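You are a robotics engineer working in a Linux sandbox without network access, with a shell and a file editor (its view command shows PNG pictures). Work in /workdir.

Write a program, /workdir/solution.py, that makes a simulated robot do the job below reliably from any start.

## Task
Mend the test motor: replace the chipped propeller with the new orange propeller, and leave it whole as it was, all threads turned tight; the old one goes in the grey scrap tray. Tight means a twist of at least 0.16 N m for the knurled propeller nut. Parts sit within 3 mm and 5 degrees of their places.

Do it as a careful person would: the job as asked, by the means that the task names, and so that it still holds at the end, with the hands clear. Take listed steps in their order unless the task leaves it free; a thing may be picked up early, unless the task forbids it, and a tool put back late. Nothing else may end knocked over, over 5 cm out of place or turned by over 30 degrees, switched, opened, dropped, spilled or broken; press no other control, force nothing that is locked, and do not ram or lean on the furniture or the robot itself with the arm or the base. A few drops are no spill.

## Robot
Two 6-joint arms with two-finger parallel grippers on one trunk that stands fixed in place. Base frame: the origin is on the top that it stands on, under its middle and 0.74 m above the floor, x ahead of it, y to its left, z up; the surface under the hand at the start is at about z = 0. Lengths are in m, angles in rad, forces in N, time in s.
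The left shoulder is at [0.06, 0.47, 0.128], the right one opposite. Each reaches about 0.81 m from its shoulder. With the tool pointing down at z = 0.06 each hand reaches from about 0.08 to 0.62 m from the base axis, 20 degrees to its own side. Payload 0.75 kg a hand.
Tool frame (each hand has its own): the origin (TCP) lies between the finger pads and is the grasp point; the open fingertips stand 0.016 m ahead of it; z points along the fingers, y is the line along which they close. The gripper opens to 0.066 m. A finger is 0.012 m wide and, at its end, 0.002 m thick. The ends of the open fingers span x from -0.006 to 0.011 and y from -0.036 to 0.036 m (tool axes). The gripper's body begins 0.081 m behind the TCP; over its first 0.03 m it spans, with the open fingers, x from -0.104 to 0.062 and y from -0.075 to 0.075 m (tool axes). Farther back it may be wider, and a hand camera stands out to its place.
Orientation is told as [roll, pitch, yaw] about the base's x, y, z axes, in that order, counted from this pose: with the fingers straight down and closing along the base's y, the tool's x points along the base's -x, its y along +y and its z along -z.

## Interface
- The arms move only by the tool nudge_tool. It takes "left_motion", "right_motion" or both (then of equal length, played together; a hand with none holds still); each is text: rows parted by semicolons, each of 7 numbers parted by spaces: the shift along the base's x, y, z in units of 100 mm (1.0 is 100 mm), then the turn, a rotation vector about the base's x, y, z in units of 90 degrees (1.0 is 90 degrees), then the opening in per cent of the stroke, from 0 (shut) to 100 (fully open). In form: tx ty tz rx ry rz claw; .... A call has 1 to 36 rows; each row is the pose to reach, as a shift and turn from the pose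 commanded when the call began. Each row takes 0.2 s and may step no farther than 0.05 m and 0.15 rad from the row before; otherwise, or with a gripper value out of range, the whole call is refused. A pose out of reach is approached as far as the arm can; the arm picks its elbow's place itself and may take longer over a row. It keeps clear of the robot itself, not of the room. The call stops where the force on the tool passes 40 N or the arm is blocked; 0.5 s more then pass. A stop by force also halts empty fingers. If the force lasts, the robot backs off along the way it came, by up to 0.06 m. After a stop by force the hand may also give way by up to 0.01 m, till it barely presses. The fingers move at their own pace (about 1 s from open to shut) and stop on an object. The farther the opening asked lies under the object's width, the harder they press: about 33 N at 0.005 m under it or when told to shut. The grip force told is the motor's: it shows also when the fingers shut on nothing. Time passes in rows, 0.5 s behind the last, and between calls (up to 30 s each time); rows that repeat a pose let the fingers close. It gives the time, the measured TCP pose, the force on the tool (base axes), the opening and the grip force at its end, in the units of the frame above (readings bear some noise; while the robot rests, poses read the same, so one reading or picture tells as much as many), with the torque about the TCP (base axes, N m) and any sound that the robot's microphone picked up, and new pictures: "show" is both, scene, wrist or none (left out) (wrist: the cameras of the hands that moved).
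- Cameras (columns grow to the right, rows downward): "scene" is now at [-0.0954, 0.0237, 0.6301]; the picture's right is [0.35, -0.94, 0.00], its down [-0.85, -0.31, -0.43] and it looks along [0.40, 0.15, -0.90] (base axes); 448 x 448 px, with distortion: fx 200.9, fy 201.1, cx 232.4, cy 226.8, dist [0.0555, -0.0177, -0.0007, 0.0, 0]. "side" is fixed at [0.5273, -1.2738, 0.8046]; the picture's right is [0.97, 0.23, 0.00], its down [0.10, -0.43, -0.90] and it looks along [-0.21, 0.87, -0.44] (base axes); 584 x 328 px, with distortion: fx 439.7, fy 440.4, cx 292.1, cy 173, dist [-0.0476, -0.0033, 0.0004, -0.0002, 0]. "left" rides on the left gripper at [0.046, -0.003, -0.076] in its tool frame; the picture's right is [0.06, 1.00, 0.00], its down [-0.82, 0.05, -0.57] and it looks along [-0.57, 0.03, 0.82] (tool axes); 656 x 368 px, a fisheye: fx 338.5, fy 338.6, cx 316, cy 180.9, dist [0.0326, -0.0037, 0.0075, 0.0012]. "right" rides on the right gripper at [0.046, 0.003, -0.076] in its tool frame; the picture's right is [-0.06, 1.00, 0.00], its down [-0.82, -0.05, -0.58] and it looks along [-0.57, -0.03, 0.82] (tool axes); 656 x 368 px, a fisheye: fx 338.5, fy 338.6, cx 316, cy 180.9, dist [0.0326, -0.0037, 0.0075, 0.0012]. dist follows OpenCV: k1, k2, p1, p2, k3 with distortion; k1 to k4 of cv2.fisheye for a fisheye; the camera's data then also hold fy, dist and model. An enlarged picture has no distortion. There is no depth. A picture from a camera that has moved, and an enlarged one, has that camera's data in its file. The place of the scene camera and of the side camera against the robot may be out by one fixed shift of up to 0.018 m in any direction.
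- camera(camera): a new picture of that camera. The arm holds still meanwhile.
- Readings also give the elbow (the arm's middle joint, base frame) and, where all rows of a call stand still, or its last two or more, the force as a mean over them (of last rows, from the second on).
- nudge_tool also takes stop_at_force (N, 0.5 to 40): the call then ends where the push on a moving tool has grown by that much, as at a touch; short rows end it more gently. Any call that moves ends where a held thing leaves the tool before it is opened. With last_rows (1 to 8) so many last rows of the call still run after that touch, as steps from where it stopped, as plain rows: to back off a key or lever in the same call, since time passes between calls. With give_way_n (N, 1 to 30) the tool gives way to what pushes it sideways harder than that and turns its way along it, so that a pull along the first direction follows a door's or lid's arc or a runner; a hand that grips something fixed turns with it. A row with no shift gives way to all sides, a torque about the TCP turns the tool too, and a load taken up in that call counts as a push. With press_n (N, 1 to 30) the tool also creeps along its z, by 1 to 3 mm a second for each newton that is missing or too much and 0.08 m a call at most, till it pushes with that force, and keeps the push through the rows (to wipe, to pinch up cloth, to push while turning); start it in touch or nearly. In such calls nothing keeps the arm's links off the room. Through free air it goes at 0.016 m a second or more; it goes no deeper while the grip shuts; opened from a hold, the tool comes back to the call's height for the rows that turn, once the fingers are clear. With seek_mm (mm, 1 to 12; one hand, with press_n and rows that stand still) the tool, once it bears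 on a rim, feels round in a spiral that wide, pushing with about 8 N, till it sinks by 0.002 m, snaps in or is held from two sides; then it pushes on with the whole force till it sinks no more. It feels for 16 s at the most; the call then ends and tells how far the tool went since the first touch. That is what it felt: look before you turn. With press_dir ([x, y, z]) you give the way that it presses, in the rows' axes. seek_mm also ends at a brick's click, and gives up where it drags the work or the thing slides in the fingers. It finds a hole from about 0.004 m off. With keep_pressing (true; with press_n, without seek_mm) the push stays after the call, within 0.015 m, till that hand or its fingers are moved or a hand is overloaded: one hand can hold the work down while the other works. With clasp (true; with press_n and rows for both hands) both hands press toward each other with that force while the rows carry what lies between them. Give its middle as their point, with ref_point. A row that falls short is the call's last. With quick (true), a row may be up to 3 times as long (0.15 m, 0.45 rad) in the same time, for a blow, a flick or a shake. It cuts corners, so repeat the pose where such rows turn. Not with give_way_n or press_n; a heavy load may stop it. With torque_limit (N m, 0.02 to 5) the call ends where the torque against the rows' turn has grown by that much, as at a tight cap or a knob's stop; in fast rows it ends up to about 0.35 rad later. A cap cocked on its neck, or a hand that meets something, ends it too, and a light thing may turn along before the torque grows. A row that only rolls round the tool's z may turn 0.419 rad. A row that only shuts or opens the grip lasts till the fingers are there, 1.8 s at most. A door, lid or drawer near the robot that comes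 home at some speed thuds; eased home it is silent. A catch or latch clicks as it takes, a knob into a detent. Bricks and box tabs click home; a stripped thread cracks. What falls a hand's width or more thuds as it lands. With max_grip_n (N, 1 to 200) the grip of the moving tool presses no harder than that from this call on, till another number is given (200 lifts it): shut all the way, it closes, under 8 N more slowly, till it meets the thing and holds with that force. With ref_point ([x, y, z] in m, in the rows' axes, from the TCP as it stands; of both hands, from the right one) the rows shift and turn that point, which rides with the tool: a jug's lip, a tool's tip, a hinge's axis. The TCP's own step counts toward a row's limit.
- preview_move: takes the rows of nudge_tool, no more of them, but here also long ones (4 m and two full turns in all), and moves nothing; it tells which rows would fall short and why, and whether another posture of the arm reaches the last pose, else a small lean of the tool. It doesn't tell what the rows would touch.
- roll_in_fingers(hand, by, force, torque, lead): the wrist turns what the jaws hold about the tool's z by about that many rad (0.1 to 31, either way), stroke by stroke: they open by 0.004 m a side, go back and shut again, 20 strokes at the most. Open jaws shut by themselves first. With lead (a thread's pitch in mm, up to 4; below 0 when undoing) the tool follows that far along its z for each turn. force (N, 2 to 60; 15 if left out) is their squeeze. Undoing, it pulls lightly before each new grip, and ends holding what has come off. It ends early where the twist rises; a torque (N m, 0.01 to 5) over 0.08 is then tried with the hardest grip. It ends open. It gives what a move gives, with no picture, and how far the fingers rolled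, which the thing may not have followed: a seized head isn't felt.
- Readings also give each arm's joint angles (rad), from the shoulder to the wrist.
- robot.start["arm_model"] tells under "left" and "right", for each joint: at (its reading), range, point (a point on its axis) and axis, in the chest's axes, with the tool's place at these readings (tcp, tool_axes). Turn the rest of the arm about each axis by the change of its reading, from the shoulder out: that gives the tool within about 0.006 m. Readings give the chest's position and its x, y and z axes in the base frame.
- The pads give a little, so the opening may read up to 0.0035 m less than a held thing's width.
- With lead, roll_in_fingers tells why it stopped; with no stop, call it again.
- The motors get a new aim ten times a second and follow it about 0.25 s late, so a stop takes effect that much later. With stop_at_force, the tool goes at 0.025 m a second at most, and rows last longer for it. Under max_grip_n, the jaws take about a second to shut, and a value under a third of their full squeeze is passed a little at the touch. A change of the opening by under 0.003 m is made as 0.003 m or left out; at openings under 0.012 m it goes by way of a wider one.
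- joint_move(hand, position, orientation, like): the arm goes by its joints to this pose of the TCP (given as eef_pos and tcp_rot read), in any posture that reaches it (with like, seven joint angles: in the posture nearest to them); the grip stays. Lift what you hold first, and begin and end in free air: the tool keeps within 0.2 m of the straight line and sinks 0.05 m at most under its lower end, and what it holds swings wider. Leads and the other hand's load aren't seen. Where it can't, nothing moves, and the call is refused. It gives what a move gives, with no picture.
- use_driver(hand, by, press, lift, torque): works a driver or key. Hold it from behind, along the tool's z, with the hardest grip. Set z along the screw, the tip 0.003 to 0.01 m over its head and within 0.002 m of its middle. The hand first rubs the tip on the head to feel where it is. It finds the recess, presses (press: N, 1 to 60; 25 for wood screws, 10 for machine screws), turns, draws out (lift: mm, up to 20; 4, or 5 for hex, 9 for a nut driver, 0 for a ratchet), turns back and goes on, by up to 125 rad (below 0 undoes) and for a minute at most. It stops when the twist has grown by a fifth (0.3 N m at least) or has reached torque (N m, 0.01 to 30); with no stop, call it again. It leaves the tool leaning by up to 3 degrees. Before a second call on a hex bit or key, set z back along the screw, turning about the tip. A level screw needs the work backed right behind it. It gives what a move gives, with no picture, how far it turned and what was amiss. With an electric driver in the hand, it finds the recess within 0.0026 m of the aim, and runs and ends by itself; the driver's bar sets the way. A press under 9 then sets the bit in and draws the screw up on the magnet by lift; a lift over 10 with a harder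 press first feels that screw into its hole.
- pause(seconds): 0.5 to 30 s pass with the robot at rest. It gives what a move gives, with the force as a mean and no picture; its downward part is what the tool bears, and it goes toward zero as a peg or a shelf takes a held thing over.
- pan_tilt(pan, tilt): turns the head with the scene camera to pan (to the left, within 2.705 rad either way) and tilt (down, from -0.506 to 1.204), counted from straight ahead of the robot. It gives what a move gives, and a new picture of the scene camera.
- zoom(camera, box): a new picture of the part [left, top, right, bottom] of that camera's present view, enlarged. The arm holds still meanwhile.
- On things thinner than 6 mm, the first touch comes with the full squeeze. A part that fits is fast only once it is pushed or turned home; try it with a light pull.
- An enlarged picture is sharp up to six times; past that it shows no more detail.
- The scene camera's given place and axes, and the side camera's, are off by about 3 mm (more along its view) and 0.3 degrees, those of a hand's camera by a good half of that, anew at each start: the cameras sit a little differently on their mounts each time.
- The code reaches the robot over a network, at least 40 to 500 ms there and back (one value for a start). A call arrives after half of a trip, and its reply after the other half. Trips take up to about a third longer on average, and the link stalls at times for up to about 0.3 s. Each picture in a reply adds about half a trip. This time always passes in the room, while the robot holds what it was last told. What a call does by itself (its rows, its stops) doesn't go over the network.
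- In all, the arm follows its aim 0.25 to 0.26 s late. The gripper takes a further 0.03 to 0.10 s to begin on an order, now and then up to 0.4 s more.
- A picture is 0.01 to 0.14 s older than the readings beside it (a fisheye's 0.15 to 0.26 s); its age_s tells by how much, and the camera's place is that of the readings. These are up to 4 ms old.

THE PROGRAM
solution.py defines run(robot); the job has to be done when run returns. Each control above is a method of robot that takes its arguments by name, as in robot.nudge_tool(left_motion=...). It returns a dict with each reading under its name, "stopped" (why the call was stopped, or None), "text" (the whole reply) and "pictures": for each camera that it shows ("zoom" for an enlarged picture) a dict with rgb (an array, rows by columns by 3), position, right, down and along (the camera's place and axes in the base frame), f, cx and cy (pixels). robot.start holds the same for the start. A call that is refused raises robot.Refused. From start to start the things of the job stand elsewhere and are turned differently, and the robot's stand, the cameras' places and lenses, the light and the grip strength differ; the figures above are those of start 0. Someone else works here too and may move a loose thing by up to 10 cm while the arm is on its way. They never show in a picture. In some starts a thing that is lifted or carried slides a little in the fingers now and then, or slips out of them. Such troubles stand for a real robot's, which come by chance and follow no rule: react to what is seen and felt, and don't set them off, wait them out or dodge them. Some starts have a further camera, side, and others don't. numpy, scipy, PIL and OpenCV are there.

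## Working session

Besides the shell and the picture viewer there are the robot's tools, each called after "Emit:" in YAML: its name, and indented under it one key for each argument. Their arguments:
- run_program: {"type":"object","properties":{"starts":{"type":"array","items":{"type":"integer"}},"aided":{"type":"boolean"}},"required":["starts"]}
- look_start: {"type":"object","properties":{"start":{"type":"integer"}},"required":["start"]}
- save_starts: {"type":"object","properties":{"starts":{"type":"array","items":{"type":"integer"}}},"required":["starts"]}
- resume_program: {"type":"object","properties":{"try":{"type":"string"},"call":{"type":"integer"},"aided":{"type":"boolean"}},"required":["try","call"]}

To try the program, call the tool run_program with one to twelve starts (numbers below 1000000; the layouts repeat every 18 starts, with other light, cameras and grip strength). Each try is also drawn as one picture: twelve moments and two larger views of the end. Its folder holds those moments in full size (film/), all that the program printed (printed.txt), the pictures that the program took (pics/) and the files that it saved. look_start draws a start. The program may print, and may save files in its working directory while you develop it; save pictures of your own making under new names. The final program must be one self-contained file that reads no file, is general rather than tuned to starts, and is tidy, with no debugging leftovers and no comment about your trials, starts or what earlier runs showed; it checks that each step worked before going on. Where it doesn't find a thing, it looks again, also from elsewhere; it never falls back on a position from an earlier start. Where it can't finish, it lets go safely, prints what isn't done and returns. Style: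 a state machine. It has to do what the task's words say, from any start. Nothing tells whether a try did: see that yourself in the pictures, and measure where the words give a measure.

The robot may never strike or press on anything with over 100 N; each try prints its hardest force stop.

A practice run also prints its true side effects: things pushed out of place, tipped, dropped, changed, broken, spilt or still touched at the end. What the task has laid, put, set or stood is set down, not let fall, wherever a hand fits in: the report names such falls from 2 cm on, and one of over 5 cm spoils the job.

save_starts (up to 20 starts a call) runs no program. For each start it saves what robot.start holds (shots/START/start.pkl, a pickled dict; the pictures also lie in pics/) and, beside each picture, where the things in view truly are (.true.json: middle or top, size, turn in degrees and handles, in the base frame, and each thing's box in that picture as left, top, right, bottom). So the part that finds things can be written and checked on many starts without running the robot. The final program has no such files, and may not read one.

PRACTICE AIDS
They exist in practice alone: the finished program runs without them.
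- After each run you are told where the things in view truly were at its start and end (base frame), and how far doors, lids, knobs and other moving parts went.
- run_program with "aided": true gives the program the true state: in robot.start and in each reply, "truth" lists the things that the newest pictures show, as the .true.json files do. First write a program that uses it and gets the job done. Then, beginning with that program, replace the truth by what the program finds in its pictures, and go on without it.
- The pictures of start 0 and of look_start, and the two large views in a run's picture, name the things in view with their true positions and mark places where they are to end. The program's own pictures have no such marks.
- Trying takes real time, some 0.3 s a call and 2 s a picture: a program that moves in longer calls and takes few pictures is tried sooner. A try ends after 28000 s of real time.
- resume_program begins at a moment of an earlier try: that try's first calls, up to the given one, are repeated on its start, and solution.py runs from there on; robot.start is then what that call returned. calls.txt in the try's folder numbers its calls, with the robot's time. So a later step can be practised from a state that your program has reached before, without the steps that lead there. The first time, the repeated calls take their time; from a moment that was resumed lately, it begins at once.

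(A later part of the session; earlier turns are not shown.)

```bash
cd /workdir/dev; sed -n 1,480p sol/p7_job.py
```

```text
# ---------------------------------------------------------------- the job

REST = np.array([0.26, 0.42, 0.30])
OTHER_REST = np.array([0.28, -0.42, 0.28])
PINCH = np.array([0.003, 0.0, 0.0174])   # the fingertips' middle, in the tool's axes
TRAVEL_HEIGHT, HOVER_HEIGHT = 0.185, 0.15
STROKE_END = 2.85
TURNING_HEIGHT = 0.115                   # of the TCP while it turns the nut, the fingertips clear of the blades
TURNING_STRETCH = 0.594                  # a longer reach for it, so that the hand leans less
NUT_RUN = 0.008                          # how far the nut rises till it is off the thread
THREAD_PITCH = 0.00125
TIGHT, TIGHT_AIM = 0.17, 0.19            # N m
BLADES_TRUE = math.radians(3)
MOST_SKEW = 0.45                         # of the fingers against square to the blades
FULL_GRIP = 200
LEANS = (0.0, -0.2, 0.2, -0.4, 0.4, -0.6, 0.6)
TIP_BACK, TIP_FORTH = -0.66, 0.87        # how far the hand can pitch with its fingertips on the table
WALL_BEYOND_MAT = 0.215                  # the room's side wall stands no nearer to the mat's left edge
PATIENCE = 10                            # how often one step is begun at the most

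ORANGE = 0.005, (0, 0), (0.85, 9)        # the radius at which a tint is read, its least and its most
BRASS = 0.007, (0.55, 0), (9, 0.62)
STEEL = 0.007, (0.72, 0.62), (1.15, 9)
PLATE_BOX = PLATE_HALF, PLATE_HALF, 0, PLATE_TOP
MOTOR_BOXES = [(0.021, 0.021, 0, 0.078), (0.014, 0.014, 0, SHAFT_TIP)]
FEET_BOX, LOCK_BOX = (0.033, 0.006, 0, 0.029), (0.023, 0.007, 0, 0.064)
BLADES_BOX, UNDER_BLADES = (0.116, 0.013, 0.076, 0.09), (0.095, 0.038, -1, 1)
TRUNK_BOX = 0.07, 0.07, 0, 0.7


@cache
def hand_points(width):
    """Points on and between the fingers, open for a part that wide, and on the gripper's body; in tool axes."""
    backs, sides = np.arange(0, 0.1, 0.01), (-1, 0, 1)
    fingers = [[i * (0.005 + 0.2 * back), j * (width / 2 + 0.011 + k * min(0.002 + 0.5 * back, 0.042)), -back]
               for back in backs for i in sides for j in (-1, 1) for k in (0, 0.5, 1)]
    between = [[0, y, -back] for back in backs[:2] for y in np.linspace(-1, 1, 21) * (width / 2 + 0.009)]
    way_out = [[i * width / 2, 0, -back] for back in backs[4:] for i in sides]
    body = [[x, y, z] for x in np.linspace(-0.104, 0.07, 9) for y in np.linspace(-0.075, 0.075, 8)
            for z in (-0.08, -0.11)]
    wrist = [[0.045 * i, 0.045 * j, -HAND_LENGTH - 0.02] for i in sides for j in sides]
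    return PINCH + np.array(fingers + between + way_out), np.array(body + wrist)


def standing_off(place, axes):
    """The tool's place from which its fingers point at a place on the table."""
    return place + axes[:, 2] * (HOVER_HEIGHT - place[2]) / axes[2, 2]


def pinching(underside, axes):
    """The tool's place at which the fingertips hold a part, their corners just clear of what it lies on."""
    return underside + max(0.0027, 0.001 + 0.006 * abs(axes[2, 0])) * UP - axes @ PINCH


@dataclass(eq=False)
class Part:
    name: str
    height: float
    width: float
    seat: float              # height of its underside on the motor
    rings: tuple             # radii of the edges on its top
    tint: tuple
    squeeze: float           # the grip's force while it is carried
    place: np.ndarray = None  # on the floor under its middle, while it lies about
    yaw: float = 0.0
    tilt: float = 0.0        # of its axis toward its yaw, where it leans or stands on its rim
    balked: tuple = ()       # yaws from which it could not be seen or reached
    upside_down: bool = False

    @property
    def has_blades(self):
        return "propeller" in self.name

    @property
    def is_ring(self):
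        return bool(self.rings) and not self.has_blades

    @property
    def shape(self):
        return self.rings[0], self.width / 2 - 0.0003, self.height

    @property
    def tallness(self):
        return 2 * middle_height(self.shape, self.tilt) if self.tilt else self.height

    @property
    def grip_widths(self):
        """Between which openings the fingers hold it."""
        return (self.height - 0.004, self.width + 0.004) if self.tilt else (self.width - 0.004, self.width + 0.002)

    @property
    def box(self):
        return 0.116 if self.has_blades else self.width / 2, self.width / 2, 0, self.tallness

    def find(self, view, guess, span, slack=0.0, cell=0.00025):
        """The middle of its top near a guess, and how well it fits."""
        if not self.rings:
            return find_spinner(view, guess, span, slack)
        return find_ring(view, self.rings, guess, span, slack, cell)

    def recognise(self, view, guess, span, slack):
        """How well it fits near a guess, in shape and colour."""
        top, score = self.find(view, guess, span, slack)
        return score * self.tint_fit(view, top)

    def tint_fit(self, view, point):
        if not self.tint:
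            return 1.0
        radius, least, most = self.tint
        tint = tint_round(view, point, radius)
        return 1.0 if np.all((least < tint) & (tint < most)) else 0.65

    def lie(self, view, guess, span, slack=0.0, cell=0.00025, enough=0.72):
        """The part as it seems to lie near a place on the floor, and how well that fits."""
        top, score = self.find(view, guess + self.height * UP, span, slack, cell)
        seen = replace(self, place=top - self.height * UP, tilt=0.0)
        if score < enough and self.is_ring:
            place, yaw, tilt, fit = find_tipped(view, self.shape, guess, span, slack, cell)
            fit *= self.tint_fit(view, place + middle_height(self.shape, tilt) * UP)
            if fit > score and tilt > 0.3:
                seen, score = replace(self, place=place, yaw=yaw, tilt=tilt), 1.1 * fit
        is_hub = self.is_ring and blade_direction(view, seen.place + self.height / 2 * UP)[1] > 0.7
        return seen, 0.0 if is_hub else score


class State(Enum):
    SURVEY = auto()
    UNSCREW = auto()
    TAKE_OFF = auto()
    SET_ASIDE = auto()
    SCRAP = auto()
    PICK_UP = auto()
    LAY_FLAT = auto()
    TURN_OVER = auto()
    PUT_ON = auto()
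    SCREW_ON = auto()
    SNAP_ON = auto()
    SEARCH = auto()
    INSPECT = auto()
    DONE = auto()


class Job:
    """The state machine.  Each state's method notes what it achieved; the next state follows from that."""

    def __init__(self, robot):
        self.robot, self.arm = robot, Arm(robot, "left")
        self.eyes = Eyes(robot, self.arm)
        self.old = Part("chipped propeller", 0.012, 0.025, 0.077, (0.0074, 0.0111), ORANGE, 20)
        self.new = Part("new propeller", 0.012, 0.025, 0.077, (0.0074, 0.0111), ORANGE, 20)
        self.washer = Part("washer", 0.008, 0.023, 0.089, (0.0043, 0.0105), STEEL, 20)
        self.nut = Part("nut", 0.014, 0.026, 0.097, (0.0043, 0.012), BRASS, FULL_GRIP)
        self.spinner = Part("spinner", 0.048, 0.039, 0.091, (), (), 15)
        self.on_motor = [self.old, self.washer, self.nut, self.spinner]
        self.wanted = [self.new, self.washer, self.nut, self.spinner]
        self.nut_state, self.nut_rise, self.turns_undone = "tight", 0.0, 0.0
        self.stand = self.blade_yaw = self.lock_sides = self.stance = self.plan = self.tray = None
        self.held = self.hold = self.hold_pitch = self.hold_skew = self.lost = None
        self.surveyed = self.scrapped = self.snapped = self.inspected = False
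        self.awkward = self.crooked = self.dropped = self.tip_missed = False
        self.visits = Counter()
        self.troubles = Trouble, robot.Refused, ValueError, cv2.error

    # ---- the machine

    def next_step(self):
        if not self.surveyed:
            return State.SURVEY, None
        if self.lost:
            return State.SEARCH, self.lost
        hemmed = [part for part in self.lying_about(self.held) if self.under_blades(part.place, self.blade_yaw)]
        stripping = hemmed or self.crooked or any(part is self.old or part.upside_down for part in self.on_motor)
        if self.held is self.old:
            return State.SCRAP, self.old
        if self.held and self.held.tilt:
            return State.LAY_FLAT, self.held
        if self.held and self.held.upside_down:
            return State.TURN_OVER, self.held
        if self.held:
            due = not stripping and not self.awkward and self.held is self.wanted[len(self.on_motor)]
            return (State.PUT_ON if due else State.SET_ASIDE), self.held
        if stripping and self.on_motor:
            top = self.on_motor[-1]
            return (State.UNSCREW if top is self.nut and self.nut_state != "free" else State.TAKE_OFF), top
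        if hemmed:
            return State.PICK_UP, hemmed[0]
        if not self.scrapped:
            return State.PICK_UP, self.old
        if self.nut in self.on_motor and self.nut_state != "tight":
            return State.SCREW_ON, self.nut
        if self.on_motor != self.wanted:
            return State.PICK_UP, self.wanted[len(self.on_motor)]
        if not self.snapped:
            return State.SNAP_ON, self.spinner
        return (State.DONE if self.inspected else State.INSPECT), None

    def work(self):
        while True:
            state, part = self.next_step()
            if state is State.DONE:
                print("The motor is mended.")
                return
            self.visits[state, part] += 1
            if self.visits[state, part] > PATIENCE:
                return self.give_up()
            try:
                getattr(self, state.name.lower())(part)
            except self.troubles as trouble:
                print(f"{state.name}{f' ({part.name})' if part else ''}: {trouble}")
                self.recover()

    def recover(self):
        """Get clear after a trouble, and note whether what was held is still there."""
        arm = self.arm
        for _ in range(2):
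            try:
                arm.come_to_rest()
                if self.held and not self.holds(self.held):
                    self.lost, self.held, self.dropped = self.held, None, True
                    self.lost.place, self.lost.tilt = at(arm.place + arm.axes @ self.hold, 0), 0.0
                    arm.least_width = -1.0
                if not self.held and arm.opening == 0:
                    if arm.width < 0.003:
                        self.rise()
                    arm.grip(max(arm.width + 0.012, 0.04))
                self.rise()
                return
            except self.troubles as trouble:
                print(f"While getting clear: {trouble}")

    def give_up(self):
        try:
            if self.held:
                self.set_aside(self.held)
            self.rest()
        except self.troubles as trouble:
            print(f"While getting clear: {trouble}")
        undone = [f"the {part.name} is not on the motor" for part in self.wanted if part not in self.on_motor]
        undone += ["the chipped propeller is not in the tray"] * (not self.scrapped)
        undone += ["the propeller is not straight"] * self.crooked
        undone += ["the nut is not tight"] * (self.nut_state != "tight")
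        undone += ["the spinner has not snapped home"] * (not self.snapped)
        print("Not done: " + "; ".join(undone or ["the last check failed"]) + ".")

    # ---- getting about

    def rise(self, height=TRAVEL_HEIGHT):
        arm = self.arm
        if arm.place[2] < height - 0.01:
            place = at(arm.place, height)
            arm.go(place, arm.reaching(place, yaw_of(arm.axes), pitch_of(arm.axes)), pace=0.015)

    def travel(self, place, yaw, pitch=0.0, about=None):
        """Up, across and down to a pose."""
        arm = self.arm
        self.rise()
        over = at(place, max(place[2], TRAVEL_HEIGHT))
        arm.go(over, arm.reaching(over, yaw, pitch, about))
        if place[2] < TRAVEL_HEIGHT:
            arm.go(place, arm.reaching(place, yaw, pitch, about))

    def hover(self, part, yaw, pitch, short=0.0):
        """Stand off from a part that lies about, the fingers pointing at it or somewhat short of it."""
        arm, place = self.arm, standing_off(part.place, tool_axes(yaw, pitch)) - short * heading(yaw)
        if apart(arm.place, place) < 0.06 and abs(nearest(yaw_of(arm.axes) - yaw)) < 0.25 and arm.place[2] > 0.13:
            return arm.go(place, arm.reaching(place, yaw, pitch))
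        self.travel(place, yaw, pitch)

    def back_away(self):
        """Draw the hand back along its fingers, and up."""
        arm = self.arm
        place = arm.place - 0.1 * arm.axes[:, 2]
        if arm.can_take(place, arm.axes):
            arm.go(place, arm.axes, pace=0.015)
        self.rise()

    def rest(self):
        self.travel(REST + at(self.arm.place_error, 0), 0.0)

    def mat_in_view(self, place, yaw):
        """The share of free mat in what the hand's camera would show from over a place."""
        ahead, aside = np.meshgrid(np.linspace(-0.02, 0.2, 12), np.linspace(-0.14, 0.14, 15))
        points = at(place, 0) + ahead[..., None] * heading(yaw) + aside[..., None] * heading(yaw + math.pi / 2)
        cells = (points[..., 1::-1] - [self.plan.y[0, 0], self.plan.x[0, 0]]) / self.plan.cell
        return float(np.mean(sample(self.plan.room, cells) > 0))

    def lying_about(self, but):
        return [part for part in (self.old, *self.wanted) if part.place is not None and part is not but]

    def obstacles(self, part):
        """The place, yaw and size of boxes round all that is in the way to a part."""
        middle, along = at(self.tray[0], 0), self.tray[1]
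        rims = [(middle + TRAY_HALVES[k % 2] * heading(along + k * math.pi / 2), along + k * math.pi / 2,
                 (0.002, TRAY_HALVES[1 - k % 2], 0, TRAY_RIM)) for k in range(4)]
        boxes = MOTOR_BOXES + [PLATE_BOX] * (not self.on_plate(part.place))
        motor = [(self.stand, self.blade_yaw, box) for box in boxes]
        motor += [(self.stand, self.blade_yaw + turn, FEET_BOX) for turn in (-math.pi / 4, math.pi / 4)]
        motor += [(self.stand + 0.04 * heading(side), side, LOCK_BOX) for side in self.lock_sides]
        motor += [(self.stand, propeller.yaw, BLADES_BOX) for propeller in self.on_motor[:1]]
        loose = [(other.place, other.yaw, other.box) for other in self.lying_about(part)]
        return rims + motor + loose + [(self.eyes.head_shift, 0.0, TRUNK_BOX)]

    def hindrance(self, part, axes):
        """How much the way to a part is hindered: for the arm, for its camera's sight, and by the leaning leaflet."""
        place, off, obstacles = pinching(part.place, axes), standing_off(part.place, axes), self.obstacles(part)
        fingers, body = (np.vstack([place + (points - back * UP) @ axes.T for back in (0, 0.025, 0.05, 0.08, 0.17)])
                         for points in hand_points(part.width))
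        hand = np.vstack([fingers, body])
        left = max(hand[:, 1].max(), *(self.arm.elbow_side(at(each, TRAVEL_HEIGHT), axes) for each in (place, off)))
        wall = self.eyes.mat[1, 1] + WALL_BEYOND_MAT
        gap = min(wall - left, body[:, 2].min(), *(box_gap(hand, *box) for box in obstacles))
        tips = [part.place + side * (part.width / 2 + 0.011) * axes[:, 1] for side in (-1, 1)]
        if gap < -0.004 or self.in_tray(tips[0]) != self.in_tray(tips[1]):
            return math.inf
        ray = np.linspace(part.place, off + axes @ self.eyes.mount, 25)[4:14]
        sight = min(box_gap(ray, *box) for box in obstacles)
        leaflet = np.min(self.eyes.mat[1, 0] - 0.035 + 0.6 * hand[:, 2] - hand[:, 0])
        shortfalls = -gap, 0.006 - gap, 0.02 - gap, 0.012 - sight, 0.015 - leaflet
        return float(np.maximum(shortfalls, 0) @ [1000, 150, 20, 60, 40])

    def reaches(self, place, axes):
        """Whether the hand can stand off from a place on the table, and go down to it, with these axes."""
        arm = self.arm
        stretch = arm.stretch(standing_off(place, axes), axes)
        return FOLDED < stretch < STRETCH + 0.05 and arm.can_take(pinching(place, axes), axes)

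    def approach(self, part, skew, pitch, leans=(0.0,)):
        """The yaw and pitch at a part on the table: within reach, the hand clear of everything, the mat in view."""
        ways = []
        for yaw in part.yaw + skew + np.linspace(0, 2 * math.pi, 2 if part.has_blades else 32, endpoint=False):
            appeal = self.mat_in_view(part.place, yaw) - sum(2 * math.cos(yaw - balked) ** 2 for balked in part.balked)
            appeal -= min(abs(math.sin(2 * (yaw - part.yaw))), 0.5) + abs(math.sin(yaw - part.yaw)) if part.tilt else 0
            for lean in leans:
                cost = self.hindrance(part, tool_axes(yaw, pitch + lean)) + 0.5 * (lean != 0) + abs(lean)
                ways.append((cost - appeal, yaw, pitch + lean))
        for cost, yaw, pitch in sorted(ways):
            if cost < math.inf and self.reaches(part.place, tool_axes(yaw, pitch)):
                return yaw, pitch
        raise Trouble("the hand cannot get at that place")

    def choose_stance(self):
        """The yaw and pitch at which parts go on and off the motor: across the blades, in reach, the mat in view."""
        arm, high, stances = self.arm, at(self.stand, 0.15), []
        for skew in np.linspace(-MOST_SKEW, MOST_SKEW, 19):
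            for yaw in (self.blade_yaw + skew, self.blade_yaw + skew + math.pi):
                pitches = [p for p in np.arange(0, -0.5, -0.01) if arm.stretch(high, tool_axes(yaw, p)) < STRETCH]
                if pitches and abs(arm.roll_for(high, yaw)) < STROKE_END:
                    stances.append((self.mat_in_view(high, yaw) + 3 * pitches[0] - 0.5 * abs(skew), yaw, pitches[0]))
        if not stances:
            raise Trouble("the motor is out of reach")
        self.stance = max(stances)[1:]

    def free_spot(self, part):
        """A place on the mat, and a yaw, at which a part can be set down and picked up again."""
        plan, room = self.plan, self.plan.room
        for other in self.lying_about(part):
            for along in np.linspace(-0.11, 0.11, 9) if other.has_blades else [0]:
                room = np.minimum(room, plan.distance(other.place + along * heading(other.yaw)) - 0.02)
        from_stand, from_shoulder = plan.distance(self.stand), plan.distance(self.arm.shoulder + self.arm.place_error)
        shortfalls = (0.055 - room, 0.16 - from_stand, 0.28 - from_shoulder, from_shoulder - 0.5,
                      plan.x - self.eyes.mat[1, 0] + 0.07)
        merit = -sum(np.maximum(each, 0) for each in shortfalls) - 0.03 * from_stand + 0.03 * np.minimum(room, 0.08)
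        reach = np.linspace(0, 0.11 * part.has_blades, 12)
        spots = [(*plan.best(merit - mean_over(room < 0.02, plan.cell, blade_points(yaw, reach))), yaw)
                 for yaw in np.arange(0, math.pi, 0.4)]
        return max(spots, key=lambda spot: spot[1])[::2]

    def tipping_spot(self, part):
        """A place on the mat, and a yaw, at which the hand has room to tip a part over."""
        def turns(yaw):
            return tool_axes(yaw, TIP_FORTH), tool_axes(yaw + math.pi, TIP_BACK), tool_axes(yaw)

        plan, ways, part.place = self.plan, [], None
        free = (plan.room > 0.02) & (plan.distance(self.arm.shoulder) > 0.22)
        for x, y, room in np.dstack([plan.x, plan.y, plan.room])[::9, ::9][free[::9, ::9]]:
            laid = replace(part, place=at([x, y], 0))
            for yaw in np.arange(0, 2 * math.pi, math.pi / 8):
                cost = 0.0
                for axes in turns(yaw):
                    cost += 2 * self.hindrance(laid, axes) if cost < math.inf else 0
                ways.append((cost - self.mat_in_view(laid.place, yaw) - 20 * min(room, 0.05), x, y, yaw))
        for cost, *place, yaw in sorted(ways):
            if cost < math.inf and all(self.reaches(at(place, 0), axes) for axes in turns(yaw)):
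                return at(place, 0), yaw
        raise Trouble("there is no room to turn it over")

    # ---- seeing the work

    def see_shaft(self, span=0.008):
        """Bring the shaft's place up to date, from its tip or from the spinner; gives the picture.

        If that fails, the stand is sought anew; if it fails again, something hides the tip and the stand's place holds.
        """
        if self.spinner in self.on_motor:
            view = self.eyes.look()
            top, score = self.spinner.find(view, self.top_on_motor(self.spinner), span)
            found = score > 0.55
        else:
            view = self.eyes.close_up(at(self.stand, SHAFT_TIP - 0.004))
            top, score = find_ring(view, [TIP_RADIUS], at(self.stand, SHAFT_TIP), span, cell=0.00015)
            found = score > (0.6 if apart(top, self.stand) < 0.0025 else 0.78)
        if found:
            self.stand, self.tip_missed = at(top, 0), False
        elif not self.tip_missed:
            self.surveyed, self.tip_missed = False, True
            raise Trouble("the motor does not show where it was")
        return view

    def see_blades(self, view):
        """Note how the propeller on the motor is turned, and whether a new one lies as the stand has it."""
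        place, yaw, share = find_plate(view, self.stand, 0.002, self.blade_yaw)
        if share > 0.3 and apart(place, self.stand) < 0.003:
            self.blade_yaw = yaw
        blades, orange = blade_direction(view, at(self.stand, BLADE_HEIGHT))
        self.on_motor[0].yaw = blades = blades if orange > 0.3 else self.blade_yaw
        self.crooked = self.new in self.on_motor and abs(nearest(blades - self.blade_yaw, 0, math.pi)) > BLADES_TRUE
        if self.crooked:
            print("The new propeller is not straight, so it has to come off again.")

    def on_plate(self, place):
        return box_gap(at(place, 0.001)[None], self.stand, self.blade_yaw, PLATE_BOX) < 0

    def under_blades(self, place, yaw):
        return box_gap(at(place, 0)[None], self.stand, yaw, UNDER_BLADES) < 0

    def in_tray(self, place):
        return self.tray is not None and box_gap(at(place, 0)[None], *self.tray, (*TRAY_HALVES, -1, 1)) < 0

    def on_floor(self, place):
        """A place brought down onto the table, the stand's plate or the tray's floor."""
        return at(place, PLATE_TOP if self.on_plate(place) else TRAY_FLOOR * self.in_tray(place))

    def sight(self, part):
        """Hover over a part that lies about and note how it lies; gives the way to it, if it shows."""
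        skew = nearest(self.stance[0] - self.blade_yaw, 0, math.pi) * part.has_blades
        self.open_for(part)
        yaw, pitch = self.approach(part, skew, self.stance[1], LEANS)
        self.hover(part, yaw, pitch, 0.03)
        view = self.eyes.look()
        seen, score = part.lie(view, part.place, 0.025, cell=0.0004)
        if part.is_ring and 0.5 < score < 0.8:
            seen, score = part.lie(self.eyes.close_up(seen.place + part.height * UP, 0.035), seen.place, 0.008)
        if score < 0.72:
            part.balked += (yaw,) * (self.lost is part)
            return None
        middle = view.along_ray(seen.place + seen.tallness / 2 * UP, self.on_floor(seen.place)[2] + seen.tallness / 2)
        part.place, part.tilt = middle - seen.tallness / 2 * UP, seen.tilt
        part.yaw = blade_direction(view, middle)[0] if part.has_blades else seen.yaw
        way = self.approach(part, skew, self.stance[1], LEANS)
        self.hover(part, *way)
        return way

    def mount(self, part):
        """Look whether a part lies on the shaft, on top of the others; if so, note it."""
        if part is self.nut:
            self.nut_state, self.nut_rise = "free", NUT_RUN
        self.open_for(part)
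        self.over_motor(0.165, *self.stance)
        view = self.eyes.look()
        close = self.eyes.close_up(self.top_on_motor(part))
        fit, *fit_without = (each.recognise(close if each.rings else view, self.top_on_motor(each), 0.006, 0.002)
                             for each in [part] + self.on_motor[-1:])
        mounted = fit >= max(fit_without, default=0.6)
        if mounted:
            self.on_motor.append(part)
            part.place, part.tilt, self.lost = None, 0.0, None
        if self.on_motor:
            self.see_blades(view)
        return mounted

    def holds(self, part):
        return part.grip_widths[0] < self.arm.width < part.grip_widths[1]

    def check_hold(self):
        """Note how the held part sits in the fingers; gives whether it sits well."""
        arm, part, view = self.arm, self.held, self.eyes.look()
        if not self.holds(part):
            raise Trouble("it is no longer in the fingers")
        guess = arm.place + arm.axes @ self.hold
        close = self.eyes.close_up(guess) if part.rings else view
```

```bash
cd /workdir/dev; sed -n 480,960p sol/p7_job.py
```

```text
        close = self.eyes.close_up(guess) if part.rings else view
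        top, score = part.find(close, guess, 0.008, 0.004)
        if score < 0.45:
            return False
        if part.has_blades:
            self.hold_skew = nearest(yaw_of(arm.axes) - blade_direction(view, top - 0.006 * UP)[0], 0, math.pi)
        self.hold = arm.axes.T @ (top - arm.place)
        return not part.rings or abs(ring_tilt(close, part.rings, top, -arm.axes[:, 1])[1]) < 0.075

    def tool_for(self, underside, axes):
        """Where the tool is when the middle of the held part's underside is at a place."""
        return underside + UP * self.held.height - axes @ self.hold

    def top_on_motor(self, part):
        return at(self.stand, part.seat + part.height + self.nut_rise * (part is self.nut))

    # ---- handling

    def open_for(self, part):
        if self.arm.width < part.width + 0.018:
            self.arm.grip(part.width + 0.022)

    def grasp(self, part, top, axes, yaw):
        """Come down round a part from just over it and close the fingers."""
        arm = self.arm
        place = pinching(top - UP * part.height, axes)
        arm.settle(at(place, arm.place[2]), axes, within=0.0012, height=0.004)
        if not arm.slide(place + 0.002 * UP, axes, step=0.008):
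            if arm.place[2] - place[2] > 0.005 * bool(part.tilt):
                part.balked += (yaw_of(axes),)
                raise Trouble("the fingers met something")
            place = at(place, arm.place[2] + 0.001)
        arm.settle(place, axes, within=0.0008)
        arm.grip(0, part.squeeze)
        if not self.holds(part):
            raise Trouble(f"the fingers closed to {arm.width * 1000:.0f} mm")
        self.held, self.hold, self.hold_pitch = part, arm.axes.T @ (top - arm.place) * [1, 0, 1], pitch_of(arm.axes)
        self.hold_skew, part.place, part.balked = nearest(yaw_of(arm.axes) - yaw, 0, math.pi), None, ()
        self.awkward, arm.least_width = abs(self.hold_pitch - self.stance[1]) > 0.1, part.grip_widths[0]

    def grasp_tipped(self, part, middle, axes):
        """Take a ring that leans or stands on its rim, and note the pitch at which it would be level."""
        self.grasp(part, middle + 0.007 * axes[:, 2] + part.height * UP, axes, part.yaw)
        level = self.hold_pitch + math.copysign(part.tilt, math.cos(yaw_of(axes) - part.yaw))
        self.hold_pitch = float(np.clip(nearest(level, (TIP_BACK + TIP_FORTH) / 2, math.pi), TIP_BACK, TIP_FORTH))

    def release(self, spread=0.016):
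        if not self.holds(self.held):
            raise Trouble("it is no longer in the fingers")
        part, self.held = self.held, None
        self.arm.grip(part.width + spread)

    def lift(self, part, yaw, pitch):
        """Take up a part over which the hand hovers, after a close look at it."""
        axes = tool_axes(yaw, pitch)
        self.arm.go(part.place + UP * (part.tallness + 0.014) - axes @ PINCH, axes, pace=0.015)
        view = self.eyes.look()
        close = self.eyes.close_up(part.place + part.height * UP) if part.rings else view
        seen, score = part.lie(close, part.place, 0.008, 0.0 if self.eyes.fixed else 0.004, enough=0.65)
        if score < 0.65:
            self.lost = part
            self.back_away()
            raise Trouble("it is not where it was")
        part.yaw, part.tilt, top = seen.yaw, seen.tilt, seen.place + part.height * UP
        if part.tilt:
            self.grasp_tipped(part, seen.place + part.tallness / 2 * UP, axes)
        else:
            if part.is_ring and self.visits[State.TURN_OVER, part] < 4:
                part.upside_down = countersink(close, top, part.rings[0]) > 9
            self.grasp(part, top, axes, part.yaw)
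        self.back_away()

    def lay_down(self, part):
        """Set the held part down at the place meant for it; if that fails, the place counts as taken."""
        arm, spot = self.arm, part.place
        try:
            yaw, pitch = self.approach(part, self.hold_skew * part.has_blades, self.hold_pitch)
            axes = tool_axes(yaw, pitch)
            self.travel(self.tool_for(at(spot, 0.075), axes), yaw, pitch)
            self.eyes.look()
            arm.go(self.tool_for(at(spot, 0.025), axes), axes, pace=0.015)
            self.check_hold()
            arm.slide(self.tool_for(at(spot, 0.006), axes), axes, step=0.008)
            arm.slide(self.tool_for(at(spot, 0.0005), axes), axes)
            if arm.place[2] > self.tool_for(at(spot, 0.0065), axes)[2]:
                raise Trouble("something is in the way")
        except Trouble:
            self.plan.room = np.minimum(self.plan.room, self.plan.distance(spot) + 0.015)
            raise
        part.place = at(arm.place + arm.axes @ self.hold, 0)
        self.release()
        self.rise()

    def swing(self, tips, yaw, pitch):
        """Bring the fingertips to a place and pitch the hand about them."""
        start = pitch_of(self.arm.axes)
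        for between in np.linspace(start, pitch, 1 + round(abs(pitch - start) / 0.12)):
            axes = tool_axes(yaw, between)
            self.arm.go(tips - axes @ PINCH, axes, pace=0.015)

    def tip_down(self, part, spot, yaw, pitch):
        """Pitch the hand, lower the ring that it holds till it touches the mat, and ease the fingers off it."""
        axes, radius = tool_axes(yaw, pitch), part.width / 2
        self.swing(at(spot, radius + 0.012), yaw, pitch)
        self.arm.slide(at(spot, radius - 0.007) - axes @ PINCH, axes, step=0.002)
        self.release(0.012)
        part.place, part.tilt = spot, 0.0

    def over_motor(self, height, yaw, pitch, aside=np.zeros(3)):
        """Hover with the fingertips, or what they hold, over the shaft."""
        arm = self.arm
        place = at(self.stand, height) + aside - tool_axes(yaw, pitch) @ (self.hold if self.held else PINCH) * [1, 1, 0]
        if apart(arm.place, place) > 0.02 or abs(arm.joints[ROLL] - arm.roll_for(place, yaw)) > 0.5:
            self.travel(at(place, max(height, TRAVEL_HEIGHT)), yaw, pitch)
        arm.settle(place, arm.reaching(place, yaw, pitch, limit=STRETCH + 0.008), within=0.003, height=0.005)

    # ---- the states

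    def survey(self, _):
        """Clear the view, then find the stand and the mat."""
        arm, eyes = self.arm, self.eyes
        self.park_other_arm()
        if not self.held:
            arm.grip(FULL_GAP)
        self.rest()
        tries = (self.visits[State.SURVEY, None] - 1) % 4
        eyes.turn_head(0.33 + 0.15 * math.sin(2 * tries), 1.0 - 0.05 * tries)
        view = eyes.overview()
        stand, yaw, _ = find_plate(view, BENCH, 0.26)
        eyes.find_mat(view, stand)
        eyes.register_head(view)
        stand, yaw, share = find_plate(view, stand, 0.04)
        blades, orange = blade_direction(view, at(stand, BLADE_HEIGHT)) if self.stance is None else (self.blade_yaw, 1)
        if share < 0.3 or orange < 0.4:
            raise Trouble("the motor does not show")
        self.stand, self.blade_yaw = at(stand, 0), nearest(yaw, blades, math.pi / 2)
        self.plan = eyes.find_mat(view, self.stand)
        arm.place_error = at(eyes.head_shift, 0)
        self.choose_stance()
        over = at(self.stand, 0.23) if self.held else at(self.stand, 0.2) - 0.03 * heading(self.stance[0])
        self.travel(over, *self.stance)
        near = eyes.look()
        place, yaw, share = find_plate(near, self.stand, 0.08)
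        if not eyes.fixed or share < 0.3:
            raise Trouble("the hand's camera does not show the stand on its mat")
        eyes.correct_head(view, at(place - self.stand, 0), np.eye(3))
        self.stand, self.blade_yaw = at(place, 0), nearest(yaw, self.blade_yaw, math.pi / 2)
        self.plan, self.lock_sides = eyes.find_mat(view, self.stand), find_lock(near, self.stand, self.blade_yaw)
        self.choose_stance()
        if self.tray is None:
            self.old.yaw = self.blade_yaw
            self.see_propeller(self.new, view)
            self.see_tray(view, at([0.28, 0.0], TRAY_RIM), 0.3)
        self.surveyed = True

    def park_other_arm(self):
        other = Arm(self.robot, "right")
        other.come_to_rest()
        if other.place[1] > OTHER_REST[1] + 0.07:
            shift = OTHER_REST - other.place
            if other.send([(shift * k / 16, np.zeros(3), 100) for k in range(1, 17)]):
                raise Trouble("the right arm could not get out of the way")

    def see_tray(self, view, guess, span):
        place, yaw, share = find_rectangle(view, guess, span, TRAY_HALVES, np.arange(0, math.pi, 0.04), 0.002)
        if share < 0.4:
            raise Trouble("the tray does not show")
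        self.tray = place, yaw

    def see_propeller(self, part, view):
        for guess in propeller_candidates(view, at(BENCH, part.height / 2), 0.32):
            top, score = find_ring(view, part.rings, at(guess, part.height), 0.02, cell=0.0007)
            if score > 0.6:
                part.place, part.yaw = at(top, 0), blade_direction(view, at(top, part.height / 2))[0]
                return
        raise Trouble(f"the {part.name} does not show")

    def take_off(self, part):
        arm, (yaw, pitch) = self.arm, self.stance
        self.open_for(part)
        self.over_motor(0.165 if part is self.spinner else 0.15, yaw, pitch)
        blades, _ = blade_direction(self.eyes.look(), at(self.stand, BLADE_HEIGHT))
        skew = nearest(yaw - blades, 0, math.pi)
        if part.has_blades and abs(skew) > MOST_SKEW + 0.1:
            yaw += math.copysign(MOST_SKEW, skew) - skew
            self.over_motor(0.15, yaw, pitch)
            self.eyes.look()
        self.see_shaft()
        top = self.top_on_motor(part)
        self.grasp(part, top, tool_axes(yaw, pitch), blades)
        self.on_motor.remove(part)
        self.crooked, self.snapped, arm.heard = self.crooked and not part.has_blades, False, ""
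        axes = tool_axes(yaw, self.hold_pitch)
        if not arm.slide(self.tool_for(at(self.stand, SHAFT_TIP + 0.006), axes), axes, step=0.006):
            arm.slide(self.tool_for(top - UP * part.height, axes), axes)
            self.release()
            self.on_motor.append(part)
            if part is self.nut:
                self.nut_state = "loose"
            raise Trouble("it does not come off")

    def set_aside(self, part):
        part.place, part.yaw = self.free_spot(part)
        self.lay_down(part)

    def pick_up(self, part):
        way = self.sight(part)
        if way is None:
            self.lost = part
            raise Trouble("it is not where it was")
        self.lift(part, *way)

    def lay_flat(self, part):
        spot, yaw = self.tipping_spot(part)
        yaw += math.pi * (self.hold_pitch < 0)
        self.travel(at(spot, 0.06), yaw, self.hold_pitch)
        self.eyes.look()
        self.tip_down(part, spot, yaw, self.hold_pitch)
        self.back_away()

    def turn_over(self, part):
        """Tip a ring onto its rim, take it anew from above, and tip it on to its other face."""
        spot, yaw = self.tipping_spot(part)
        part.place, radius = spot, part.width / 2
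        self.lay_down(part)
        self.hover(part, yaw + math.pi, TIP_BACK)
        self.eyes.look()
        self.lift(part, yaw + math.pi, TIP_BACK)
        self.travel(at(spot, 0.06), yaw, TIP_FORTH)
        self.tip_down(part, spot, yaw, TIP_FORTH)
        self.swing(at(spot, radius + 0.004), yaw, 0.0)
        self.eyes.look()
        part.yaw, part.tilt, part.upside_down = yaw, math.pi / 2, False
        self.grasp_tipped(part, at(spot, radius), tool_axes(yaw))
        self.tip_down(part, spot, yaw, TIP_FORTH)
        self.back_away()

    def put_on(self, part):
        arm, (yaw, pitch) = self.arm, self.stance
        aside = heading(nearest(yaw + math.pi / 2, bearing(arm.shoulder - self.stand), math.pi))
        self.over_motor(TRAVEL_HEIGHT, yaw, self.hold_pitch, 0.015 * heading(yaw) + 0.045 * aside)
        self.check_hold()
        self.see_shaft()
        if not any(self.thread(part, attempt) for attempt in range(3)):
            self.awkward = True
            raise Trouble("it does not go onto the shaft")
        self.release()
        part.place, self.lost = self.stand, part
        if not self.mount(part):
            raise Trouble("it does not show on the shaft")

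    def thread(self, part, attempt):
        """Lower the held part over the shaft to its seat; gives whether it got there, else draws it off again."""
        arm, yaw = self.arm, self.stance[0]
        seat = part.seat + (NUT_RUN if part is self.nut else 0.001 if part is self.spinner else 0)
        self.over_motor(self.tool_for(UP * (SHAFT_TIP + 0.01), arm.axes)[2], yaw, self.hold_pitch)
        if not self.check_hold():
            return False
        if part.has_blades:
            yaw = nearest(self.blade_yaw + self.hold_skew, yaw, math.pi)
        axes = tool_axes(yaw, self.hold_pitch)
        aim = self.stand + 0.0006 * math.sqrt(attempt) * heading(2.4 * attempt + self.visits[State.PUT_ON, part])
        arm.settle(self.tool_for(at(aim, SHAFT_TIP + 0.004), axes), axes, within=0.0004, height=0.002)
        if arm.slide(self.tool_for(at(aim, SHAFT_TIP - 0.005), axes), axes, step=0.0025):
            arm.slide(self.tool_for(at(aim, seat), axes), axes, step=0.004)
        if arm.place[2] < self.tool_for(at(aim, seat + 0.004), axes)[2]:
            return True
        arm.slide(self.tool_for(at(aim, SHAFT_TIP + 0.008), axes), axes, step=0.006)
        return False

    def snap_on(self, spinner):
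        """Press the spinner home with the fingertips on its dome."""
        arm, axes = self.arm, tool_axes(*self.stance)
        if "snap" not in arm.heard:
            self.over_motor(0.165, *self.stance)
            self.see_shaft()
            arm.grip(0.016, FULL_GRIP)
            place = self.top_on_motor(spinner) - 0.002 * UP - axes @ PINCH
            arm.settle(at(place, arm.place[2]), axes, within=0.0008, height=0.004)
            arm.slide(place - 0.003 * UP, axes)
            arm.press(34, until="snap")
            self.open_for(spinner)
            self.rise()
        self.snapped = "snap" in arm.heard
        if not self.snapped:
            raise Trouble("it does not snap home")

    def straddle_nut(self, roll):
        """Set the open fingers round the nut, their turning axis on its middle, and note how high it stands."""
        arm, nut = self.arm, self.nut
        yaw = roll + bearing(self.stand - arm.place_error - arm.shoulder)
        if arm.place[2] > 0.135 or abs(arm.joints[ROLL] - roll) > 0.3:
            self.open_for(nut)
            self.over_motor(0.15, yaw, 0.0)
            self.eyes.look()
            self.see_shaft()
            place = at(self.stand, TURNING_HEIGHT + 0.002)
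            if not arm.slide(place, arm.reaching(place, yaw, limit=TURNING_STRETCH), step=0.008):
                raise Trouble("the fingers met something")
        self.eyes.look()
        heights = nut.seat + nut.height + np.arange(-0.001, NUT_RUN + 0.002, 0.0005)
        height, score = ring_on_shaft(self.see_shaft(0.003), nut.rings, self.stand, heights)
        if score > 0.5:
            self.nut_rise = float(np.clip(height - nut.seat - nut.height, 0, NUT_RUN))
        place = at(self.stand, TURNING_HEIGHT)
        arm.settle(place, arm.reaching(place, yaw, limit=TURNING_STRETCH), within=0.0008, height=0.0015, tries=14)

    def grip_nut(self, force):
        self.arm.grip(0, force)
        if not self.holds(self.nut) or apart(self.arm.place, self.stand) > 0.003:
            raise Trouble("the fingers missed the nut")
        self.nut_state = "loose"

    def let_go_of_nut(self):
        if not self.holds(self.nut):
            raise Trouble("the fingers have slipped off the nut")
        self.arm.grip(self.nut.width + 0.01)

    def stroke(self, start, force, **options):
        """Turn the nut through the wrist's range and swing the open fingers back; gives whether it was stopped."""
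        arm = self.arm
        self.grip_nut(force)
        stopped = arm.roll(-start, **options)
        rise = (arm.joints[ROLL] - start) / (2 * math.pi) * THREAD_PITCH
        self.nut_rise = float(np.clip(self.nut_rise + rise, 0, NUT_RUN))
        self.let_go_of_nut()
        arm.roll(start)
        return stopped

    def unscrew(self, nut):
        for _ in range(14):
            self.straddle_nut(-STROKE_END)
            risen = self.nut_rise > NUT_RUN - 0.0015
            if self.stroke(-STROKE_END, FULL_GRIP if self.nut_rise < 0.0015 else 15):
                raise Trouble("the turn was stopped")
            self.turns_undone += STROKE_END / math.pi
            if risen and self.turns_undone > NUT_RUN / THREAD_PITCH + 0.5:
                self.nut_state = "free"
                return
        raise Trouble("the nut does not rise")

    def screw_on(self, nut):
        self.turns_undone = 0.0
        for _ in range(14):
            self.straddle_nut(STROKE_END)
            if self.nut_state == "free" and self.nut_rise < 0.002:
                nut.upside_down = True
                raise Trouble("it has not caught the thread")
            stopped = self.stroke(STROKE_END, 15, pace=0.2 if self.nut_rise < 0.0025 else 0.41, torque_limit=0.09)
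            if stopped and self.nut_rise < 0.002 and self.tighten():
                self.nut_state = "tight"
                self.over_motor(0.165, *self.stance)
                return self.see_blades(self.eyes.look())
        raise Trouble("the nut does not come tight")

    def tighten(self):
        """Turn the seated nut in small steps till it takes the twist; gives whether it did."""
        arm, idle, twists = self.arm, [], []
        self.straddle_nut(STROKE_END)
        for _ in range(4):
            arm.roll(arm.aim[ROLL] - 0.05)
            idle.append(arm.twist)
        self.grip_nut(FULL_GRIP)
        for _ in range(24):
            arm.roll(arm.aim[ROLL] - 0.05)
            twists.append(arm.twist - np.mean(idle[1:]))
            if len(twists) > 1 and min(twists[-2:]) > TIGHT_AIM:
                break
        self.let_go_of_nut()
        return np.mean(sorted(twists)[-2:]) > TIGHT

    def scrap(self, part):
        arm, eyes = self.arm, self.eyes
        self.rise()
        before = eyes.overview(self.tray[0], 0.26)
        self.see_tray(before, self.tray[0], 0.12)
        middle, along = self.tray
        yaw = nearest(along, 0, math.pi) + self.hold_skew
        spot = middle + 0.004 * heading(nearest(along + math.pi / 2, bearing(middle - arm.shoulder), math.pi))
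        self.travel(at(spot, 0.1), yaw, self.hold_pitch, along)
        self.check_hold()
        yaw = nearest(along, 0, math.pi) + self.hold_skew
        axes = arm.reaching(at(spot, 0.065), yaw, self.hold_pitch, along)
        arm.settle(self.tool_for(at(spot, 0.04), axes), axes, within=0.003, height=0.005)
        eyes.look()
        near_end = middle + 0.11 * heading(nearest(along, bearing(before.place - middle), math.pi))
        if likeness(before, eyes.overview(middle, 0.26), near_end, 0.045) < 0.5:
            raise Trouble("the tray has moved")
        lean = np.linalg.norm(turn_of(axes @ tool_axes(yaw, self.hold_pitch).T))
        arm.slide(self.tool_for(at(spot, TRAY_FLOOR + 0.001 + 0.012 * lean), axes), axes, step=0.006)
        self.release(0.008)
        part.place, part.yaw, self.lost = self.on_floor(spot), along, part
        arm.go(arm.place - 0.04 * axes[:, 2], axes, pace=0.01)
        top, score = part.find(eyes.look(), part.place + part.height * UP, 0.022, cell=0.0004)
        self.rise()
        if score < 0.6 or not self.in_tray(top):
            raise Trouble("it does not show in the tray")
        part.place, self.lost, self.scrapped = self.on_floor(top), None, True

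    def lookouts(self, near, start):
        """Pictures of a place and its surroundings, then of what the motor hides; each with its middle."""
        for middle in [near] + [near + 0.22 * heading(turn) for turn in start + np.arange(6) * math.pi / 3]:
            self.rest()
            yield self.eyes.overview(middle, 0.15), middle
        for middle in (near, self.stand)[:1 + (apart(near, self.stand) > 0.08)]:
            for yaw in start + np.arange(3) * 2 * math.pi / 3:
                place = at(np.clip(middle[:2], [0.3, -1], self.eyes.mat[1] + [-0.05, 0.02]), 0.22) - 0.04 * heading(yaw)
                if abs(self.arm.roll_for(place, yaw)) < STROKE_END:
                    self.travel(place, yaw)
                    yield self.eyes.look(), middle

    def likely_places(self, part, view, middle):
        """Where a picture seems to show a part, the likeliest first."""
        found, hubs = [], [other.place for other in self.lying_about(part) if other.has_blades]
        for step in np.mgrid[-2:3, -2:3].reshape(2, -1).T:
            guess = self.on_floor(middle + at(0.055 * step, 0))
            if view.shows(view.project(guess)):
                seen, score = part.lie(view, guess, 0.04, cell=0.0007)
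                score *= 1.0 if seen.tilt else part.tint_fit(view, seen.place + part.height * UP)
                if score > 0.6 and all(apart(seen.place, hub) > 0.02 for hub in hubs):
                    found.append((score, *self.on_floor(seen.place)))
        return [np.array(entry[1:]) for entry in sorted(found, reverse=True)]

    def take_stock(self, but):
        """Bring up to date where the things are that a falling part may have knocked."""
        self.rest()
        self.see_tray(self.eyes.overview(self.tray[0], 0.26), self.tray[0], 0.12)
        for part in self.lying_about(but):
            view = self.eyes.overview(part.place, 0.15)
            seen, score = part.lie(view, part.place, 0.04, cell=0.0007)
            if score > 0.7:
                part.place = self.on_floor(seen.place)
                part.yaw = blade_direction(view, part.place + part.height / 2 * UP)[0] if part.has_blades else seen.yaw

    def search(self, part):
        near, tried, visit = part.place, [], self.visits[State.SEARCH, part]
        dropped, self.dropped = self.dropped, False
        if (dropped or visit > 1 or apart(near, self.stand) < 0.06) and self.mount(part):
            return
        if dropped:
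            self.take_stock(part)
        for view, middle in self.lookouts(near, 0.7 * visit):
            for place in self.likely_places(part, view, middle)[:4]:
                if all(apart(place, other) > 0.006 for other in tried) and apart(place, self.stand) > 0.03:
                    tried.append(place)
                    if self.confirm(part, place):
                        self.lost, self.scrapped = None, self.in_tray(part.place) if part is self.old else self.scrapped
                        return
        part.place = near
        raise Trouble("it cannot be found")

    def confirm(self, part, place):
        """Take a closer look at a part's likely place, unless that has to wait till the propeller is off."""
        part.place = place
        if self.on_motor and any(self.under_blades(place, yaw) for yaw in (self.blade_yaw, self.on_motor[0].yaw)):
            return True
        try:
            return self.sight(part) is not None
        except Trouble as trouble:
            print(f"While looking for the {part.name}: {trouble}")
            return False

    def inspect(self, _):
        self.over_motor(0.17, *self.stance)
        self.see_blades(self.see_shaft())
        self.rest()
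        old = self.old
        top, score = old.find(self.eyes.overview(old.place, 0.14), old.place + old.height * UP, 0.03, cell=0.0006)
        if (score < 0.55 or not self.in_tray(top)) and self.visits[State.INSPECT, None] == 1:
            self.lost = old
            raise Trouble("the chipped propeller does not show in the tray")
        self.inspected = not self.crooked


def run(robot):
    Job(robot).work()
```

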